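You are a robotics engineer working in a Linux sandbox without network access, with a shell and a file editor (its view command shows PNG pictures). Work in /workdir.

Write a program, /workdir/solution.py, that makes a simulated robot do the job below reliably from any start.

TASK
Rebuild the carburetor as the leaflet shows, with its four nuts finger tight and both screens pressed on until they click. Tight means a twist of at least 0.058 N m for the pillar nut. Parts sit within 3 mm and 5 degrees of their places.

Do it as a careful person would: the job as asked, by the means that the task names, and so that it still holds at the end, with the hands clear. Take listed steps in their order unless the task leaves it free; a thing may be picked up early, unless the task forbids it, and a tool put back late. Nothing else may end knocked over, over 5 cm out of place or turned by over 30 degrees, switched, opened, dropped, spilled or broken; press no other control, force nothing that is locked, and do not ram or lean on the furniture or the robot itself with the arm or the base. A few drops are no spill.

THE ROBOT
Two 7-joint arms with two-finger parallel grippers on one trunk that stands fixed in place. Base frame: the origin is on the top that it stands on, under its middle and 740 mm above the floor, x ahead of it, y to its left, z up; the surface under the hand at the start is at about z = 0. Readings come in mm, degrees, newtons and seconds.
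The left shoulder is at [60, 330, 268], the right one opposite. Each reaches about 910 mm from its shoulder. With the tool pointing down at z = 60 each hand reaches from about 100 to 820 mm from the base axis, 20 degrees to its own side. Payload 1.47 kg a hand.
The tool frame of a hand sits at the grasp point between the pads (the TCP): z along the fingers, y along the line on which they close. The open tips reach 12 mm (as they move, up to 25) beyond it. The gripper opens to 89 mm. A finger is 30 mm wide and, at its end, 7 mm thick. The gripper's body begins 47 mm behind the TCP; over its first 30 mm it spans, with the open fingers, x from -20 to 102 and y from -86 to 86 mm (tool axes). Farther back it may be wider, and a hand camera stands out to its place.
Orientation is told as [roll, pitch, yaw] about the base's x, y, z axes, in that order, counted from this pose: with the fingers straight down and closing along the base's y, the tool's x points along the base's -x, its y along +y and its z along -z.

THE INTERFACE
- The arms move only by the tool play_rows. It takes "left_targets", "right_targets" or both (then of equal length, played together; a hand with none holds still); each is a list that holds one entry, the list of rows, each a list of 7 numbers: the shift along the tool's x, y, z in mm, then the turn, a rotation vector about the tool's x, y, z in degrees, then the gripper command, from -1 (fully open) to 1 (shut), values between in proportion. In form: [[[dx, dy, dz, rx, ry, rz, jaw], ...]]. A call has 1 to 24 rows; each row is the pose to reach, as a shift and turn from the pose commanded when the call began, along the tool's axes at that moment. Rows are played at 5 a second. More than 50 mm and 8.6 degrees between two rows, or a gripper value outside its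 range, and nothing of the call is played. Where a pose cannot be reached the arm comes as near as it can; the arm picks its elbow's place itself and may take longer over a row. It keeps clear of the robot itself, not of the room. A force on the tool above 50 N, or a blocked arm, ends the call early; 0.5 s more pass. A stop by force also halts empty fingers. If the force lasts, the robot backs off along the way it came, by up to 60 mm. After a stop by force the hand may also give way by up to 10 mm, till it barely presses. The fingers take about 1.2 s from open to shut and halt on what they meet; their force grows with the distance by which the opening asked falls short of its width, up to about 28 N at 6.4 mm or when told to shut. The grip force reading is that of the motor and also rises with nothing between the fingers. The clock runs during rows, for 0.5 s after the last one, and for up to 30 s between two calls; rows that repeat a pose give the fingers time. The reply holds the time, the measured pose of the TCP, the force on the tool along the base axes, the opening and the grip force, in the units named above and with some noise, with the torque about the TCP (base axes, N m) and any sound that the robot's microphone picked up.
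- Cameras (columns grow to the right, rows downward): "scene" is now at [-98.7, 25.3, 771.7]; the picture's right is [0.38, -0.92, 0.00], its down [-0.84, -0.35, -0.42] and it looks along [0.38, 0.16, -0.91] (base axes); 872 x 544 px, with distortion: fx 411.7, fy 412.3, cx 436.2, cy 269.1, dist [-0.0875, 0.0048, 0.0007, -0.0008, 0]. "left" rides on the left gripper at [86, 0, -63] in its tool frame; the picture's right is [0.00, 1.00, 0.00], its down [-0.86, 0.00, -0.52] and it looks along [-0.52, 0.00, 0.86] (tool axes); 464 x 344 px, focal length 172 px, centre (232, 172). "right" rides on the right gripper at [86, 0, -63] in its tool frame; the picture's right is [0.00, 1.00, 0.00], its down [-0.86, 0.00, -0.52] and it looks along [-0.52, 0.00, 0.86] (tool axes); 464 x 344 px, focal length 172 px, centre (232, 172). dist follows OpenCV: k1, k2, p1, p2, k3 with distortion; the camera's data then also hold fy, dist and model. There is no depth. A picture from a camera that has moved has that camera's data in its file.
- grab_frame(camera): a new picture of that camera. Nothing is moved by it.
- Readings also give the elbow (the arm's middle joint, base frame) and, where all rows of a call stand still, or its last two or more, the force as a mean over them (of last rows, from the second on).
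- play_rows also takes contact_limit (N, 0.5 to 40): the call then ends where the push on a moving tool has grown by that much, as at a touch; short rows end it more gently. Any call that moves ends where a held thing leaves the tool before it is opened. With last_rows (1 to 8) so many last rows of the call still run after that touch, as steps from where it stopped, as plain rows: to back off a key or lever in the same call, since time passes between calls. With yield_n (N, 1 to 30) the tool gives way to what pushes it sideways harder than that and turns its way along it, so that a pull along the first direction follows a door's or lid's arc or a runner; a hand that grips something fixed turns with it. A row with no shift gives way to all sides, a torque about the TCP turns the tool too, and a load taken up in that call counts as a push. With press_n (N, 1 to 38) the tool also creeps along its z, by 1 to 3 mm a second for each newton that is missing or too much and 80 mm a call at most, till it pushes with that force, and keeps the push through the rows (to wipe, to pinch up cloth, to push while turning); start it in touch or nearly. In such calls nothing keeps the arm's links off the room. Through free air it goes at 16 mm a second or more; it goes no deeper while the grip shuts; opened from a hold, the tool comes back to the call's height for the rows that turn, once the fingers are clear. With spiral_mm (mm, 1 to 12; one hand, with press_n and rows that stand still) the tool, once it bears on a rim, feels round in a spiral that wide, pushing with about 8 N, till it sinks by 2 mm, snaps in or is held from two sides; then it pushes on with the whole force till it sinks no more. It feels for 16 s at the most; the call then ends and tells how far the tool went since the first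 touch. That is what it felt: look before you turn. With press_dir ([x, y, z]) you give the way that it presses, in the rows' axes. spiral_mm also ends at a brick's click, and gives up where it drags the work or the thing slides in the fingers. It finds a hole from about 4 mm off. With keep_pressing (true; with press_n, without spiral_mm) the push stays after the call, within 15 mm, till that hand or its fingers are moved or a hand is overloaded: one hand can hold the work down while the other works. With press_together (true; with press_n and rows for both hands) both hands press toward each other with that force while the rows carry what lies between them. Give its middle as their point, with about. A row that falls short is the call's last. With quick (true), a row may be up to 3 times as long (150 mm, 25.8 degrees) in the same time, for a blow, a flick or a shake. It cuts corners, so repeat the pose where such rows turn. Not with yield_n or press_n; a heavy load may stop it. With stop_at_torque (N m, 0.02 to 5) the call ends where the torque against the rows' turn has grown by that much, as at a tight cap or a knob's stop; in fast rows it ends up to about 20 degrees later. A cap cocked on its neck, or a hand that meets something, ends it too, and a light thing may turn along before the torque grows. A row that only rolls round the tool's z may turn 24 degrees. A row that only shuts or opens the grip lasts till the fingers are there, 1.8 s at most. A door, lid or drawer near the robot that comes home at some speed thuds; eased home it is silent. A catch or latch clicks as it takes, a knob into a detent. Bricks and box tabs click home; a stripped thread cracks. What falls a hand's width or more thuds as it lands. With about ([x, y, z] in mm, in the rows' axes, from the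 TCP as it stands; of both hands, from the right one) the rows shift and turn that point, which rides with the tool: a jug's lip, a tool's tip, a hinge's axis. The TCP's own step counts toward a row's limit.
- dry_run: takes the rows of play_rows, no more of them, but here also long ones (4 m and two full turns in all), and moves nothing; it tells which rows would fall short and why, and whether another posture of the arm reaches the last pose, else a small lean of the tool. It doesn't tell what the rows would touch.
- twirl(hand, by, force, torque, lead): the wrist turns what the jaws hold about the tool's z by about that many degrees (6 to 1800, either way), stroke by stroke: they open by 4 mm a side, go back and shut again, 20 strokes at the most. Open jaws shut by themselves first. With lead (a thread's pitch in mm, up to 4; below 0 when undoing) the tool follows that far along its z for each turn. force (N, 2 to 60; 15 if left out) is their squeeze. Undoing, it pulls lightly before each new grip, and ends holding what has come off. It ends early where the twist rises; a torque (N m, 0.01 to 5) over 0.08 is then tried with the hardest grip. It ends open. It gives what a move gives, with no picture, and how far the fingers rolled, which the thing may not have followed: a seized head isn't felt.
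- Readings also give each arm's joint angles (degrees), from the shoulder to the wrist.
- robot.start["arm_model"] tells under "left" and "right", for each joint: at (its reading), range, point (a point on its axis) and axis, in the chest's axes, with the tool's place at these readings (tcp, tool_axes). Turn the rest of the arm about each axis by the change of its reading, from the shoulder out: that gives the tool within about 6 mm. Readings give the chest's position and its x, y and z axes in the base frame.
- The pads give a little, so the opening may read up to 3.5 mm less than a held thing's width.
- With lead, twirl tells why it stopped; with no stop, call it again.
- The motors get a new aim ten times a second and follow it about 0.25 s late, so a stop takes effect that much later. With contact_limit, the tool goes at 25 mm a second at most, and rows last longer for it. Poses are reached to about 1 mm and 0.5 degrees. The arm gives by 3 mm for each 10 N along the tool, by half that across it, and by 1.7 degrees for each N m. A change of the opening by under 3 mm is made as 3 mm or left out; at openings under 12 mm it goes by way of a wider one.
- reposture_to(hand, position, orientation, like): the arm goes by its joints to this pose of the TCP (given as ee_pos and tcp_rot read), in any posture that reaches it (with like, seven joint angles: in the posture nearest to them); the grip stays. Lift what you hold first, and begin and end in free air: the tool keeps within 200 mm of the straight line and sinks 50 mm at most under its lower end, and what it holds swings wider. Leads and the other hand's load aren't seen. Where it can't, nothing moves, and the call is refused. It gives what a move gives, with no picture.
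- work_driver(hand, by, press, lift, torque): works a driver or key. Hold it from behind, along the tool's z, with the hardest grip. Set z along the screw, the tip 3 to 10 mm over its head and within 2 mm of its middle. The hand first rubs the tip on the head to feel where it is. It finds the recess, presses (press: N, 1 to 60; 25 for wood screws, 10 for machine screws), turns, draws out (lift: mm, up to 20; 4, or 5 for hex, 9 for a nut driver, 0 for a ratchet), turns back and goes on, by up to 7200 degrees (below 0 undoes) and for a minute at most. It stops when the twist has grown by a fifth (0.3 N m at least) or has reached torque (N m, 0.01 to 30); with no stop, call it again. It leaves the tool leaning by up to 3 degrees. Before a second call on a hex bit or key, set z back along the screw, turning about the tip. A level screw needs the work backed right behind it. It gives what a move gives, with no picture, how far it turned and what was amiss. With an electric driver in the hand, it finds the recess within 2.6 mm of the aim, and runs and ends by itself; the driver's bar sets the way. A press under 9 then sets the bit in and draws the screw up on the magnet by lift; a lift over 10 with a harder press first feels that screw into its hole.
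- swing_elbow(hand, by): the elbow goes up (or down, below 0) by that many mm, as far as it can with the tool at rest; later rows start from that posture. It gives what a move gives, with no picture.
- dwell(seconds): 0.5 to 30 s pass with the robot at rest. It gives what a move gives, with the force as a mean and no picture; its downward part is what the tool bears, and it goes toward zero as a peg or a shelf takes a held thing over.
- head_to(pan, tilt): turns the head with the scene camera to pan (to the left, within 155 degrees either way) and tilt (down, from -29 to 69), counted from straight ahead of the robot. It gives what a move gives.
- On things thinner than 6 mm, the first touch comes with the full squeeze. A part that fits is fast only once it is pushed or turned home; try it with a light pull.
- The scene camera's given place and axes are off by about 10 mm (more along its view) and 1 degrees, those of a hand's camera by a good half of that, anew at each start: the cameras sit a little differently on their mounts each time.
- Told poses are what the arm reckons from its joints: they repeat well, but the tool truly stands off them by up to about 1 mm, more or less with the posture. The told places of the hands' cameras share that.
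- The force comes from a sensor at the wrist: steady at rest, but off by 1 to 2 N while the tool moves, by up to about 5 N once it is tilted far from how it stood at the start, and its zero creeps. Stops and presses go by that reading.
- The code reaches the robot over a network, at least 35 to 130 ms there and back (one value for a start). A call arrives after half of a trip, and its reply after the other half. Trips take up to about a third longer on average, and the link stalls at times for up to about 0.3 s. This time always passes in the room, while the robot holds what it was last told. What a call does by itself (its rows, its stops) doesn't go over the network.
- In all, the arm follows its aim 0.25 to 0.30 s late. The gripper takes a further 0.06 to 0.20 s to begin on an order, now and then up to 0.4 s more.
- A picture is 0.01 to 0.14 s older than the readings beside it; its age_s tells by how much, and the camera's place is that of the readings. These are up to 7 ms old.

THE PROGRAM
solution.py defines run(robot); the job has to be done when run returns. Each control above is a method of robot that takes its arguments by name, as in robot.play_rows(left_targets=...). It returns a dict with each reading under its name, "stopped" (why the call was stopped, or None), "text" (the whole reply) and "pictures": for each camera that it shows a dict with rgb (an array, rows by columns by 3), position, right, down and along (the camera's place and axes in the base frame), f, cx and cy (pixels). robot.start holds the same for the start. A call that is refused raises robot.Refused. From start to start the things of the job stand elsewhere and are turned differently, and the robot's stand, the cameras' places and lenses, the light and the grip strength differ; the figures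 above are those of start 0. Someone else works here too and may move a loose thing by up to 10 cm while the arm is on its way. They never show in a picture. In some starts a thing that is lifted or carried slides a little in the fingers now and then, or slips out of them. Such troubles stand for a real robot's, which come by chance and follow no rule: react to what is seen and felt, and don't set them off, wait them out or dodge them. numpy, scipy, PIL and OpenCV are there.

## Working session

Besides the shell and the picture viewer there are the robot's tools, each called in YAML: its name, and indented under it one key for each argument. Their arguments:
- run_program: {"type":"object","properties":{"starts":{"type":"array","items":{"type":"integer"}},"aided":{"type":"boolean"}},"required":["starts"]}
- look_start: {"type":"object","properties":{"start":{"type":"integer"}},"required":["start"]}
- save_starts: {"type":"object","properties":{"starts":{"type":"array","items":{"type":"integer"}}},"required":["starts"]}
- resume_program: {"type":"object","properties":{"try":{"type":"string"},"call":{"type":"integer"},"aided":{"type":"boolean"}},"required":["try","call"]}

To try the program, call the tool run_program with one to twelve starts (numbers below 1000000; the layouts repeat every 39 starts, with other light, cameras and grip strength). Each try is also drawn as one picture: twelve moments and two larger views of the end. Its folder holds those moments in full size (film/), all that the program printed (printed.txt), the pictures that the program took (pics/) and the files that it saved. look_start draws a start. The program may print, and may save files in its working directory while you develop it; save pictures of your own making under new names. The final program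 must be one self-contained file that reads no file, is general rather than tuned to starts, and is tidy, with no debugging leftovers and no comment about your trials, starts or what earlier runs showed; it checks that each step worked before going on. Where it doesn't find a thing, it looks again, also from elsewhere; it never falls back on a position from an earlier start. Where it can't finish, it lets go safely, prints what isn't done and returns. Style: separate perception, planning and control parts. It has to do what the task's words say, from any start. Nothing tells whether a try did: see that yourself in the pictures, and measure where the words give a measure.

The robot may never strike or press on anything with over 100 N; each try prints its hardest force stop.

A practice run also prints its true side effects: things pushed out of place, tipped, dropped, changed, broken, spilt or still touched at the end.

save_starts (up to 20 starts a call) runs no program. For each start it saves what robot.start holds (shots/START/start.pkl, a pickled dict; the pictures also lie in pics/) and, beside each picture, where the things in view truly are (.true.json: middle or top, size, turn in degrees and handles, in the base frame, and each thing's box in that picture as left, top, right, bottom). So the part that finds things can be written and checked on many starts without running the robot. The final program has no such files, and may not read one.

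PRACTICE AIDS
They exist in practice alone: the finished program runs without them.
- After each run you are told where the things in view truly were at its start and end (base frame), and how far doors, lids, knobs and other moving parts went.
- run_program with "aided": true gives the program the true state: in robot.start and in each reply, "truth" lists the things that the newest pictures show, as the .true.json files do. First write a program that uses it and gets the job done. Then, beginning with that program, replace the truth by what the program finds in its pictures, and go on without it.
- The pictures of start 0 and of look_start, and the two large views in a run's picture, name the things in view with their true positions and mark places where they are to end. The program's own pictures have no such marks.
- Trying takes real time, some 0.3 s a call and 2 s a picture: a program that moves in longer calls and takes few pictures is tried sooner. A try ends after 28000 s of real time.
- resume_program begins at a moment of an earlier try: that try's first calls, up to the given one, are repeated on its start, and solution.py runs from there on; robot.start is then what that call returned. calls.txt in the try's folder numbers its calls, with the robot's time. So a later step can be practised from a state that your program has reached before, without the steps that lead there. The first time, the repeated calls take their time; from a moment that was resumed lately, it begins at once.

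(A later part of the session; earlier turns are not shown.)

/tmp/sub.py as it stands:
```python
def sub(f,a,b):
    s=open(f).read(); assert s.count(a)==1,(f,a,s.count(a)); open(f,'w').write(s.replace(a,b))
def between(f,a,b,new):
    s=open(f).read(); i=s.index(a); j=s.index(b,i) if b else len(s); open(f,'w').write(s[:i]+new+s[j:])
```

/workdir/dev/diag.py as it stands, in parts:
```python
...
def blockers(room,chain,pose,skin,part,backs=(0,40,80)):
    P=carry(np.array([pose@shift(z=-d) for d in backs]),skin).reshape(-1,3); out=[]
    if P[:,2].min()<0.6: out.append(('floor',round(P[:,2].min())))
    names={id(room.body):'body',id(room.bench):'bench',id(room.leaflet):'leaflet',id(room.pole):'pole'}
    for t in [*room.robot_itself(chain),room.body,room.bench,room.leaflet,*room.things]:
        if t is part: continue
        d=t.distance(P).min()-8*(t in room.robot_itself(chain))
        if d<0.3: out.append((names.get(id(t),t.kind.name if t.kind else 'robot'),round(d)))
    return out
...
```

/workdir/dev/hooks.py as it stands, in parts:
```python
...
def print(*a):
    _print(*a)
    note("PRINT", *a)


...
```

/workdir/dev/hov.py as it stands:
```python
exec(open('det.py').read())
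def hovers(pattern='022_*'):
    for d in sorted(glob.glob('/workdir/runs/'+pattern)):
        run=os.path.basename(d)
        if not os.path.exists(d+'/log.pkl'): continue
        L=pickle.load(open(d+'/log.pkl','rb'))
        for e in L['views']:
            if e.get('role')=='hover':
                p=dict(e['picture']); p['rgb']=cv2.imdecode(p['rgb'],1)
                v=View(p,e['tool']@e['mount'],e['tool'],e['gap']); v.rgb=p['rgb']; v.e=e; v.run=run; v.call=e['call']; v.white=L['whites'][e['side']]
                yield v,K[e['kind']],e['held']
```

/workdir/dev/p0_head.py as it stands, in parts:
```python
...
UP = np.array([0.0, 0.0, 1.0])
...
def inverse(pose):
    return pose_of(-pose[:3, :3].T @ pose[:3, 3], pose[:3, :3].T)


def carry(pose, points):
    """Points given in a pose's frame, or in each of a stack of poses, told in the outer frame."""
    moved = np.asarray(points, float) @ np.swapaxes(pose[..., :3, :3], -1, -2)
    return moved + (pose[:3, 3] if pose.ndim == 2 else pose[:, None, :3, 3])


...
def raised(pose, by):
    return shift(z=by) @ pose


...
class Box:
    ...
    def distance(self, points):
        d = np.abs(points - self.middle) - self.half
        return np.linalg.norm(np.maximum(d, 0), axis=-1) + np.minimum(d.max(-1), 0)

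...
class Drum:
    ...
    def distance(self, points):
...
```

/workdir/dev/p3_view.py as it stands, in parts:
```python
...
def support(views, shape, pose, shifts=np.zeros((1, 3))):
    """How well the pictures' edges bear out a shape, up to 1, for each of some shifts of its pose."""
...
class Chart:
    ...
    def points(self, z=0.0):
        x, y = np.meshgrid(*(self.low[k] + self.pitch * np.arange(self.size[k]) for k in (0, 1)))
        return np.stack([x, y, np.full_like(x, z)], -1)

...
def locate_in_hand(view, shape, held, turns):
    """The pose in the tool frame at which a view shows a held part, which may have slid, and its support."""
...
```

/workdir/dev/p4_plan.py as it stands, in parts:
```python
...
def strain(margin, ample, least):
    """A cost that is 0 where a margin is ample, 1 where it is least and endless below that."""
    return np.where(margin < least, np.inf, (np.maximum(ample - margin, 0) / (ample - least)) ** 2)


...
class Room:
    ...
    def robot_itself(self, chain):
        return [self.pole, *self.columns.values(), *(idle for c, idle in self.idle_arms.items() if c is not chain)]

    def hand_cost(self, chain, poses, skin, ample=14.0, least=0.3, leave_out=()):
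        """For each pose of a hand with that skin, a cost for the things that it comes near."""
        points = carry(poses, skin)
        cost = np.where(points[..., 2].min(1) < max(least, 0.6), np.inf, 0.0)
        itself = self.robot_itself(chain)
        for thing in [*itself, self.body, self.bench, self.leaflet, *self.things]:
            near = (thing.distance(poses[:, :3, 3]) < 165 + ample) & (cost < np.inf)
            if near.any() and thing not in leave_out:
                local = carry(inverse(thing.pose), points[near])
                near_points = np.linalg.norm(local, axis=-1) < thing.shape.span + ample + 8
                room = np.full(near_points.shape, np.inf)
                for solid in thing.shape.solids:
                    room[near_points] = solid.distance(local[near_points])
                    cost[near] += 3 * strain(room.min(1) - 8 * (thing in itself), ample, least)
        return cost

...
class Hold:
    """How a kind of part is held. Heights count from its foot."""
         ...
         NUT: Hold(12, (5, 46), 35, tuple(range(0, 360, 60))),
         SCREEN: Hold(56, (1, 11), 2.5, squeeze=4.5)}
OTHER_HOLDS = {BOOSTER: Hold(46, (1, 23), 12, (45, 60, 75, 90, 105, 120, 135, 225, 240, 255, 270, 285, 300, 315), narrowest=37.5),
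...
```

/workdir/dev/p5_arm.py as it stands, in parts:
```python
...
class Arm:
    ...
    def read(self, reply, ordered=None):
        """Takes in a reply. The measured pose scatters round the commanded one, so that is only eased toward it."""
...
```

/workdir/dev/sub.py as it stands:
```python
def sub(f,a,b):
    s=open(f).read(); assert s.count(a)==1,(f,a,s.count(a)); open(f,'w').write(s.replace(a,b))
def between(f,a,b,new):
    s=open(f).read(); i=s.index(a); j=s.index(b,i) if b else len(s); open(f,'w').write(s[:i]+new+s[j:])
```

```bash
cd /workdir/runs; grep -h "parked\|repostured" 023_*/notes.txt | cut -c1-220; grep -c "dry run" 022_*/notes.txt; grep -h "dry run" 022_*/notes.txt | cut -c1-200 | head -20; echo; grep -h "lowered" 022_*/notes.txt | awk '{print $4,$5,$6,$7,$8}' | sed 's/\[ */[/g' | awk '{print $1,$2,$3}' | sort | uniq -c | sort -rn | head
```

```text
[497 1947s] parked left [  35.8   23.8 -114.2  109.    22.2   82.   -58.3] (array([-56.52,  -7.67,  -8.12, 110.03,  -0.73,  77.59, -39.  ]), np.float64(0.002255084624150001))
[498 1950s] repostured [-55.1  -7.8  -9.5 110.1  -1.   77.4 -38.9] 2.2, -47.3, 110.2, -9.3, 78.1, -92.3]
[542 1981s] parked right [-12.5 -12.  -47.2 110.1  -9.2  78.1 -92.3] (array([-57.43,  -7.8 ,  -6.87, 110.23,  -1.14,  77.38, -99.  ]), np.float64(0.0017325690388386246))
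[543 1982s] repostured [-54.9  -8.   -9.3 110.5  -1.4  77.1 -98.7] -8.0, -9.3, 110.5, -1.4, 77.1, -98.7]
022_start0/notes.txt:53
022_start1/notes.txt:34
022_start10/notes.txt:5
022_start11/notes.txt:28
022_start13/notes.txt:14
022_start16/notes.txt:35
022_start18/notes.txt:21
022_start5/notes.txt:7
[68 149s]   dry run: left hand would fall short: row 10, 11, 12, 13, 14 (row 10: joint 7 at its end (1 is at the shoulder); short by 11.0 mm and 50.0 degrees; another posture of the arm reaches the la
[69 149s]   dry run: left hand would fall short: row 10, 11 (row 10: joint 7 at its end (1 is at the shoulder); short by 11.0 mm and 50.0 degrees; another posture of the arm reaches the last pose)
[87 177s]   dry run: left hand would fall short: row 20, 21, 22, 23, 24 (row 20: joint 7 at its end (1 is at the shoulder); short by 8.0 mm and 70.0 degrees; another posture of the arm reaches the las
[170 326s]   dry run: left hand would fall short: row 10, 11, 12, 13, 14, 15, 16, 17, 18, 19, 20, 21, 22, 23, 24 (row 10: joint 3, 7 at its end (1 is at the shoulder); short by 6.0 mm and 122.0 degree
[171 326s]   dry run: left hand would fall short: row 10, 11 (row 10: joint 3, 7 at its end (1 is at the shoulder); short by 6.0 mm and 122.0 degrees; another posture of the arm reaches the last pose)
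[172 326s]   dry run: left hand would fall short: row 9, 10, 11, 12, 13, 14, 15, 16, 17, 18, 19, 20, 21, 22, 23, 24 (row 9: joint 3, 7 at its end (1 is at the shoulder); short by 1.0 mm and 121.0 degr
[173 326s]   dry run: left hand would fall short: row 9, 10, 11 (row 9: joint 3, 7 at its end (1 is at the shoulder); short by 1.0 mm and 121.0 degrees; another posture of the arm reaches the last pos
[174 326s]   dry run: left hand would fall short: row 9, 10, 11, 12, 13, 14, 15, 16, 17, 18, 19, 20, 21, 22, 23, 24 (row 9: joint 3, 7 at its end (1 is at the shoulder); short by 2.0 mm and 106.0 degr
[175 326s]   dry run: left hand would fall short: row 9, 10, 11 (row 9: joint 3, 7 at its end (1 is at the shoulder); short by 2.0 mm and 106.0 degrees; another posture of the arm reaches the last pos
[176 326s]   dry run: left hand would fall short: row 8, 9, 10, 11, 12, 13, 14, 15, 16, 17, 18, 19, 20, 21, 22, 23, 24 (row 8: joint 3, 7 at its end (1 is at the shoulder); short by 1.0 mm and 120.0 d
[177 326s]   dry run: left hand would fall short: row 8, 9, 10, 11 (row 8: joint 3, 7 at its end (1 is at the shoulder); short by 1.0 mm and 120.0 degrees; another posture of the arm reaches the last 
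[394 709s]   dry run: right hand would fall short: row 9, 13, 14, 15 (row 9: the arm is stretched; short by 32.0 mm and 6.0 degrees; another posture of the arm reaches the last pose)
[395 709s]   dry run: right hand would fall short: row 9 (row 9: the arm is stretched; short by 32.0 mm and 6.0 degrees; another posture of the arm reaches the last pose)
[396 709s]   dry run: right hand would fall short: row 9, 13, 14 (row 9: the arm is stretched; short by 32.0 mm and 5.0 degrees; another posture of the arm reaches the last pose)
[397 709s]   dry run: right hand would fall short: row 9 (row 9: the arm is stretched; short by 32.0 mm and 5.0 degrees; another posture of the arm reaches the last pose)
[488 1014s]   dry run: left hand would fall short: row 8, 9, 10, 11, 12, 13, 14, 15, 16, 17, 18, 19, 20, 21, 22, 23, 24 (row 8: joint 2, 7 at its end (1 is at the shoulder); short by 6.0 mm and 83.0 d
[489 1014s]   dry run: left hand would fall short: row 8, 9, 10, 11 (row 8: joint 2, 7 at its end (1 is at the shoulder); short by 6.0 mm and 83.0 degrees; another posture of the arm reaches the last 
[490 1014s]   dry run: left hand would fall short: row 10, 11, 12, 13, 14, 15, 16, 17, 18, 19, 20, 21, 22, 23, 24 (row 10: joint 2, 7 at its end (1 is at the shoulder); short by 13.0 mm and 109.0 degr
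[491 1014s]   dry run: left hand would fall short: row 10, 11 (row 10: joint 2, 7 at its end (1 is at the shoulder); short by 13.0 mm and 109.0 degrees; another posture of the arm reaches the last pos
[519 1206s]   dry run: left hand would fall short: row 7, 10, 11, 12, 13 (row 7: the arm would meet the robot's body; short by 44.0 mm and 216.0 degrees; another posture of the arm reaches the last po

    105 False [0. 0.]
     64 True [0. 0.]
     16 True [1.2 0.
      7 True [2.15 -0.82]
      7 True [-1.2 0.
      5 True [-2.22 -0.6
      4 True [2.22 0.6
      4 True [1.45 1.79]
      4 True [0.6 1.04]
      4 True [0.6 -1.04]
```

```bash
cd /workdir/runs; grep -h "gripped" 022_*/notes.txt | awk '$4>52' | cut -c1-120
```

```text
[327 594s]  gripped 65.9 27.1 [-0.1 -0.3  0.9] [-0.51  0.47  0.05]
[275 551s]  gripped 66.0 27.1 [-0.1 -0.2 -0.1] [ 0.18 -0.01 -0.14]
[598 1707s]  gripped 58.8 0.7 [-0.6  0.3 -0.2] [0.11 0.34 0.5 ]
[621 1745s]  gripped 52.5 2.6 [-0.4  0.2  0.5] [ 0.3  -0.16  0.52]
[555 1507s]  gripped 52.7 2.4 [-0.2  0.9  0.8] [0.3  0.03 0.03]
[566 1526s]  gripped 52.5 2.9 [-1.1  1.   1.7] [0.16 0.65 0.9 ]
[588 1570s]  gripped 52.5 3.6 [-1.1 -0.2  3.3] [0.57 0.18 1.1 ]
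[600 1592s]  gripped 52.7 1.7 [-0.7  0.   1.1] [-0.18  0.06  0.8 ]
[556 1787s]  gripped 52.4 2.6 [-0.5  1.2  1.9] [0.82 0.04 0.78]
[580 1835s]  gripped 61.6 0.4 [-0.4  0.3 -0.6] [-0.25  0.12  0.73]
[605 1891s]  gripped 52.4 2.7 [-1.   0.5  0.6] [-0.2  -0.16  0.52]
[481 1914s]  gripped 52.5 1.5 [0.  0.  0.7] [-0.01  0.1   0.58]
[502 1905s]  gripped 52.4 2.6 [0.5 0.5 1.3] [ 0.03 -0.22 -0.19]
[524 1946s]  gripped 52.4 1.4 [0.1 0.2 2.4] [0.41 0.22 1.33]
```

```bash
cd /workdir/runs; for f in 022_*/notes.txt; do echo $f; awk '/PLAN/{k=$4" "$5} /lowered/{ if ($0 !~ /\[0\. 0\.\]/) c[k]++ } END{for (x in c) print "   ",x,c[x]}' $f; done; grep -n "PLAN\|lowered\|held\|site\|SETBACK" 022_start0/notes.txt | sed -n 1,60p | cut -c1-170
```

```text
022_start0/notes.txt
    choke tube 37
022_start1/notes.txt
    choke tube 3
022_start10/notes.txt
    choke tube 4
022_start11/notes.txt
    trumpet [468. 35
022_start13/notes.txt
    pump plunger 4
022_start16/notes.txt
    pump spring 3
022_start18/notes.txt
022_start5/notes.txt
9:[70 149s] PLAN choke tube [426.  13.] left 4.58 0.0 lean 0 0 lead [ 0.  0. 28.] gap 50.5 to [255. 120. 106.]
12:[79 167s]  held [-0.5  -0.19 -0.18] [ 0.   -0.03 -0.  ] 0.68 38.1
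13:[79 167s]  site [ 0.92 -0.61 -0.04] 0.79
14:[82 173s]  lowered False [0. 0.] [  0.18   0.41 -11.3 ] [ 0.   0.5 -0.1]
17:[89 177s] PLAN choke tube [87. 15.] left 6.81 2.45 lean 14 14 lead [ 0.  0. 32.] gap 50.5 to [ 320. -185.    0.]
21:[103 213s] PLAN choke tube [ 320. -186.] left 4.44 0.0 lean 0 0 lead [ 0.  0. 28.] gap 50.5 to [255.  30. 106.]
24:[112 232s]  held [ 0.2  -0.17  0.23] [-0.   -0.01  0.  ] 0.65 38.1
25:[112 232s]  site [ 1.   -0.61  0.03] 0.78
26:[115 236s]  lowered True [0. 0.] [-0.18  0.4  -2.46] [-0.5  0.2  0.4]
27:[116 238s]  lowered True [0. 0.] [-0.38  0.4  -2.66] [-0.2  0.8  0.4]
28:[118 241s]  lowered True [1.2 0. ] [ 1.12 -0.5  -1.26] [-0.5  0.6  0.5]
29:[119 242s]  lowered True [1.2 0. ] [ 1.52 -0.3  -1.26] [-0.2  0.7  0.7]
30:[121 246s]  lowered True [-1.2  0. ] [-0.75  0.37 -3.17] [-0.4  0.6  0.6]
31:[122 247s]  lowered True [-1.2  0. ] [-0.85  0.37 -3.17] [-0.4  0.4  0.7]
32:[124 251s]  lowered True [0.6  1.04] [-0.31  0.24 -2.86] [-0.4  0.3  0.2]
33:[125 252s]  lowered True [0.6  1.04] [-0.01  0.24 -2.86] [-0.4  0.4  0.1]
34:[127 255s]  lowered True [-0.6  -1.04] [-0.21 -0.46 -2.36] [-0.1  1.2  0.2]
35:[128 257s]  lowered True [-0.6  -1.04] [-0.21 -0.36 -2.56] [-0.2  0.9  0.3]
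36:[130 260s]  lowered True [-0.6   1.04] [-0.88  0.44 -3.56] [-0.6  0.2  0.5]
37:[131 262s]  lowered True [-0.6   1.04] [-0.81  0.44 -3.56] [-0.3  0.4  0.6]
38:[133 265s]  lowered True [ 0.6  -1.04] [ 0.39 -0.86 -1.86] [-0.7  1.6  1. ]
39:[134 266s]  lowered True [ 0.6  -1.04] [ 0.39 -0.66 -2.06] [-0.5  1.5  0.3]
40:[136 270s]  lowered True [2.22 0.6 ] [ 3.06  0.4  -1.66] [-0.5  1.2  0.6]
41:[137 271s]  lowered True [2.22 0.6 ] [ 3.06  0.4  -1.66] [-0.5  1.6  0.8]
42:[139 274s]  lowered True [1.45 1.79] [ 0.35  1.2  -2.26] [-1.  -0.4  0.6]
43:[140 276s]  lowered True [1.45 1.79] [ 0.35  0.8  -2.66] [-0.7 -0.8  0.8]
44:[142 279s]  lowered True [0.12 2.3 ] [-0.01  1.6  -1.96] [ 0.  -1.4  0.8]
45:[143 281s]  lowered True [0.12 2.3 ] [ 0.49  1.71 -1.86] [-1.6 -2.5  1.9]
46:[145 284s]  lowered True [-1.25  1.93] [-0.48  1.7  -2.16] [ 0.5 -1.5  1.1]
47:[146 286s]  lowered True [-1.25  1.93] [-1.18  1.6  -2.66] [-0.1 -1.9  1.3]
48:[148 290s]  lowered True [-2.15  0.82] [-1.98  0.73 -4.56] [-0.3 -2.4 -0.5]
49:[149 291s]  lowered True [-2.15  0.82] [-2.01  0.63 -4.76] [-1.7 -2.2  1.2]
50:[151 295s]  lowered True [-2.22 -0.6 ] [-2.65  0.83 -5.56] [-0.9 -0.3  0.6]
51:[152 297s]  lowered True [-2.22 -0.6 ] [-2.65  0.93 -5.56] [-1.   0.1  1.1]
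52:[154 300s]  lowered True [-1.45 -1.79] [-0.91 -0.09 -3.46] [0.1 1.1 0.6]
53:[155 302s]  lowered True [-1.45 -1.79] [-1.01 -0.36 -3.26] [0.  0.9 0.5]
54:[157 305s]  lowered True [-0.12 -2.3 ] [ 0.29 -2.2  -1.46] [-0.2  1.3  0.5]
55:[158 306s]  lowered True [-0.12 -2.3 ] [ 0.25 -2.1  -1.57] [-0.2  1.1  0.4]
56:[160 309s]  lowered True [ 1.25 -1.93] [ 1.12 -2.73 -1.06] [-0.1  1.2  0.7]
57:[161 311s]  lowered True [ 1.25 -1.93] [ 1.22 -2.63 -1.26] [-0.3  1.2  0.5]
58:[163 314s]  lowered True [ 2.15 -0.82] [ 2.12 -0.83 -2.26] [-0.2  0.6  0.2]
59:[164 315s]  lowered True [ 2.15 -0.82] [ 2.02 -0.73 -2.46] [-0.5  0.7  0.3]
61:[164 315s] SETBACK [258.7  29.  153.3] 38.1
71:[178 326s] PLAN choke tube [ 319. -186.] left 4.67 0.0 lean 0 0 lead [ 0.  0. 28.] gap 50.5 to [255.  30. 106.]
74:[186 341s]  held [ 0.35 -0.02  0.14] [-0.   -0.02  0.  ] 0.63 37.1
75:[186 341s]  site [-1.69 -0.84 -0.4 ] 0.83
76:[189 345s]  lowered True [0. 0.] [ 1.09  0.37 -1.54] [1.2 0.9 0.2]
77:[190 347s]  lowered True [0. 0.] [ 1.19  0.37 -1.54] [0.7 0.9 0.6]
78:[192 350s]  lowered True [1.2 0. ] [ 0.92 -0.15 -1.14] [0.  1.3 0.8]
79:[193 351s]  lowered True [1.2 0. ] [ 0.99 -0.13 -1.14] [0.2 1.3 0.7]
80:[195 354s]  lowered True [-1.2  0. ] [-1.88 -0.95  0.46] [0.2 0.8 0.8]
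81:[196 356s]  lowered True [-1.2  0. ] [-2.18 -0.45  0.36] [0.1 0.4 0.7]
82:[198 360s]  lowered False [0.6  1.04] [  1.56   1.07 -10.24] [ 3.  -0.4  2. ]
84:[203 364s] PLAN booster venturi [137. 116.] left 8.3 3.0 lean 0 0 lead [ 0.  0. 26.] gap 50.5 to [255. 120. 108.]
87:[213 383s]  held [ 0.49 -0.14 -0.04] [-0.    0.06  1.66] 0.7 38.1
88:[213 383s]  site [-1.79  0.2   0.21] 0.85
89:[216 388s]  lowered False [0. 0.] [ 0.88 -0.63 -9.31] [2.8 0.  1. ]
92:[222 405s] PLAN booster venturi [  97. -218.] right 7.36 1.57 lean 42 42 lead [ 0.  0. 26.] gap 59 to [ 345. -260.    0.]
96:[236 432s] PLAN booster venturi [ 345. -259.] right 4.62 0.0 lean 0 0 lead [ 0.  0. 26.] gap 50.5 to [255.  30. 108.]
99:[244 448s]  held [ 0.42 -0.03 -0.13] [-0.    0.02 -0.56] 0.8 36.8
```

```bash
cd /workdir/dev; cat > /tmp/a.py <<'EOF'
exec(open('sub.py').read())
# 1 robot margin
sub('p4_plan.py','''        itself = self.robot_itself(chain)
        for thing in [*itself, self.body, self.bench, self.leaflet, *self.things]:
            near = (thing.distance(poses[:, :3, 3]) < 165 + ample) & (cost < np.inf)
            if near.any() and thing not in leave_out:
                local = carry(inverse(thing.pose), points[near])
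                near_points = np.linalg.norm(local, axis=-1) < thing.shape.span + ample + 8
                room = np.full(near_points.shape, np.inf)
                for solid in thing.shape.solids:
                    room[near_points] = solid.distance(local[near_points])
                    cost[near] += 3 * strain(room.min(1) - 8 * (thing in itself), ample, least)
''','''        shunned = {thing: 21 if thing in self.columns.values() else 8 for thing in self.robot_itself(chain)}
        for thing in [*shunned, self.body, self.bench, self.leaflet, *self.things]:
            margin = shunned.get(thing, 0)
            near = (thing.distance(poses[:, :3, 3]) < 165 + ample + margin) & (cost < np.inf)
            if near.any() and thing not in leave_out:
                local = carry(inverse(thing.pose), points[near])
                near_points = np.linalg.norm(local, axis=-1) < thing.shape.span + ample + margin
                room = np.full(near_points.shape, np.inf)
                for solid in thing.shape.solids:
                    room[near_points] = solid.distance(local[near_points])
                    cost[near] += 3 * strain(room.min(1) - margin, ample, least)
''')
sub('p4_plan.py',"SCREEN: Hold(56, (1, 11), 2.5, squeeze=4.5)}","SCREEN: Hold(56, (1, 11), 3.5, squeeze=4.5)}")
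sub('diag.py',"-8*(t in room.robot_itself(chain))","-8*(t in room.robot_itself(chain))-13*(t in room.columns.values())")
EOF
python3 - < /tmp/a.py; (nohup python3 cover.py 5 500 > /tmp/cover5.txt 2>&1 &)
cat > /tmp/b.py <<'EOF'
exec(open('hov.py').read())
def note(*a): pass
for v,kind,held in hovers():
    shape=kind.shape
    a,sa=locate_in_hand(v,shape,held,kind.period>60)
    d=np.arange(0,10.1,0.5); sc=support([v],shape,v.tool@held,-np.outer(d,UP))
    k=sc.argmax(); h2=inverse(v.tool)@raised(v.tool@held,-d[k])
    b,sb=locate_in_hand(v,shape,h2,kind.period>60)
    if d[k]>=1.5: print(v.run,v.call,kind.name,round(sa,2),'slide',d[k],round(sb,2),(b[:3,3]-held[:3,3]).round(1))
EOF
python3 - < /tmp/b.py
```

```text
022_start0 186 choke tube 0.63 slide 1.5 0.66 [-0.1 -0.1  1.7]
022_start0 313 idle jet 0.43 slide 5.5 0.28 [0.  0.  5.5]
022_start0 369 pump spring 0.4 slide 2.0 0.45 [-0.3  0.2  2. ]
022_start0 426 trumpet 0.82 slide 1.5 0.79 [ 0.  -0.2  1.5]
022_start0 661 screen 0.27 slide 8.0 0.27 [ 0.2 -0.   8. ]
022_start1 333 pump plunger 0.47 slide 1.5 0.44 [-0.9  0.2  1.5]
022_start1 377 trumpet 0.76 slide 1.5 0.78 [-0.4 -0.2  1.4]
022_start1 477 pillar nut 0.59 slide 1.5 0.6 [-0.2  0.3  1.4]
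022_start10 239 float 0.84 slide 2.0 0.87 [-0.   0.2  1.8]
022_start11 84 choke tube 0.29 slide 4.0 0.71 [0.1 0.2 3.8]
022_start11 255 pump spring 0.38 slide 2.0 0.44 [-0.7  0.1  2. ]
022_start11 337 trumpet 0.22 slide 4.5 0.78 [-0.1  0.1  4.3]
022_start11 451 pillar nut 0.49 slide 1.5 0.58 [-0.4  0.1  1.4]
022_start11 604 screen 0.33 slide 10.0 0.32 [-0.5 -0.   9.9]
022_start13 324 trumpet 0.83 slide 1.5 0.77 [0.5 0.1 1.5]
022_start13 341 trumpet 0.78 slide 1.5 0.8 [-0.4  0.1  1.5]
022_start13 382 pillar nut 0.52 slide 1.5 0.54 [0.4 0.2 1.5]
022_start13 418 pillar nut 0.48 slide 1.5 0.53 [-0.5 -0.2  1.4]
022_start18 478 pillar nut 0.47 slide 2.0 0.51 [-0.  0.  2.]
022_start5 90 choke tube 0.58 slide 2.0 0.63 [0.9 0.2 2.1]
```

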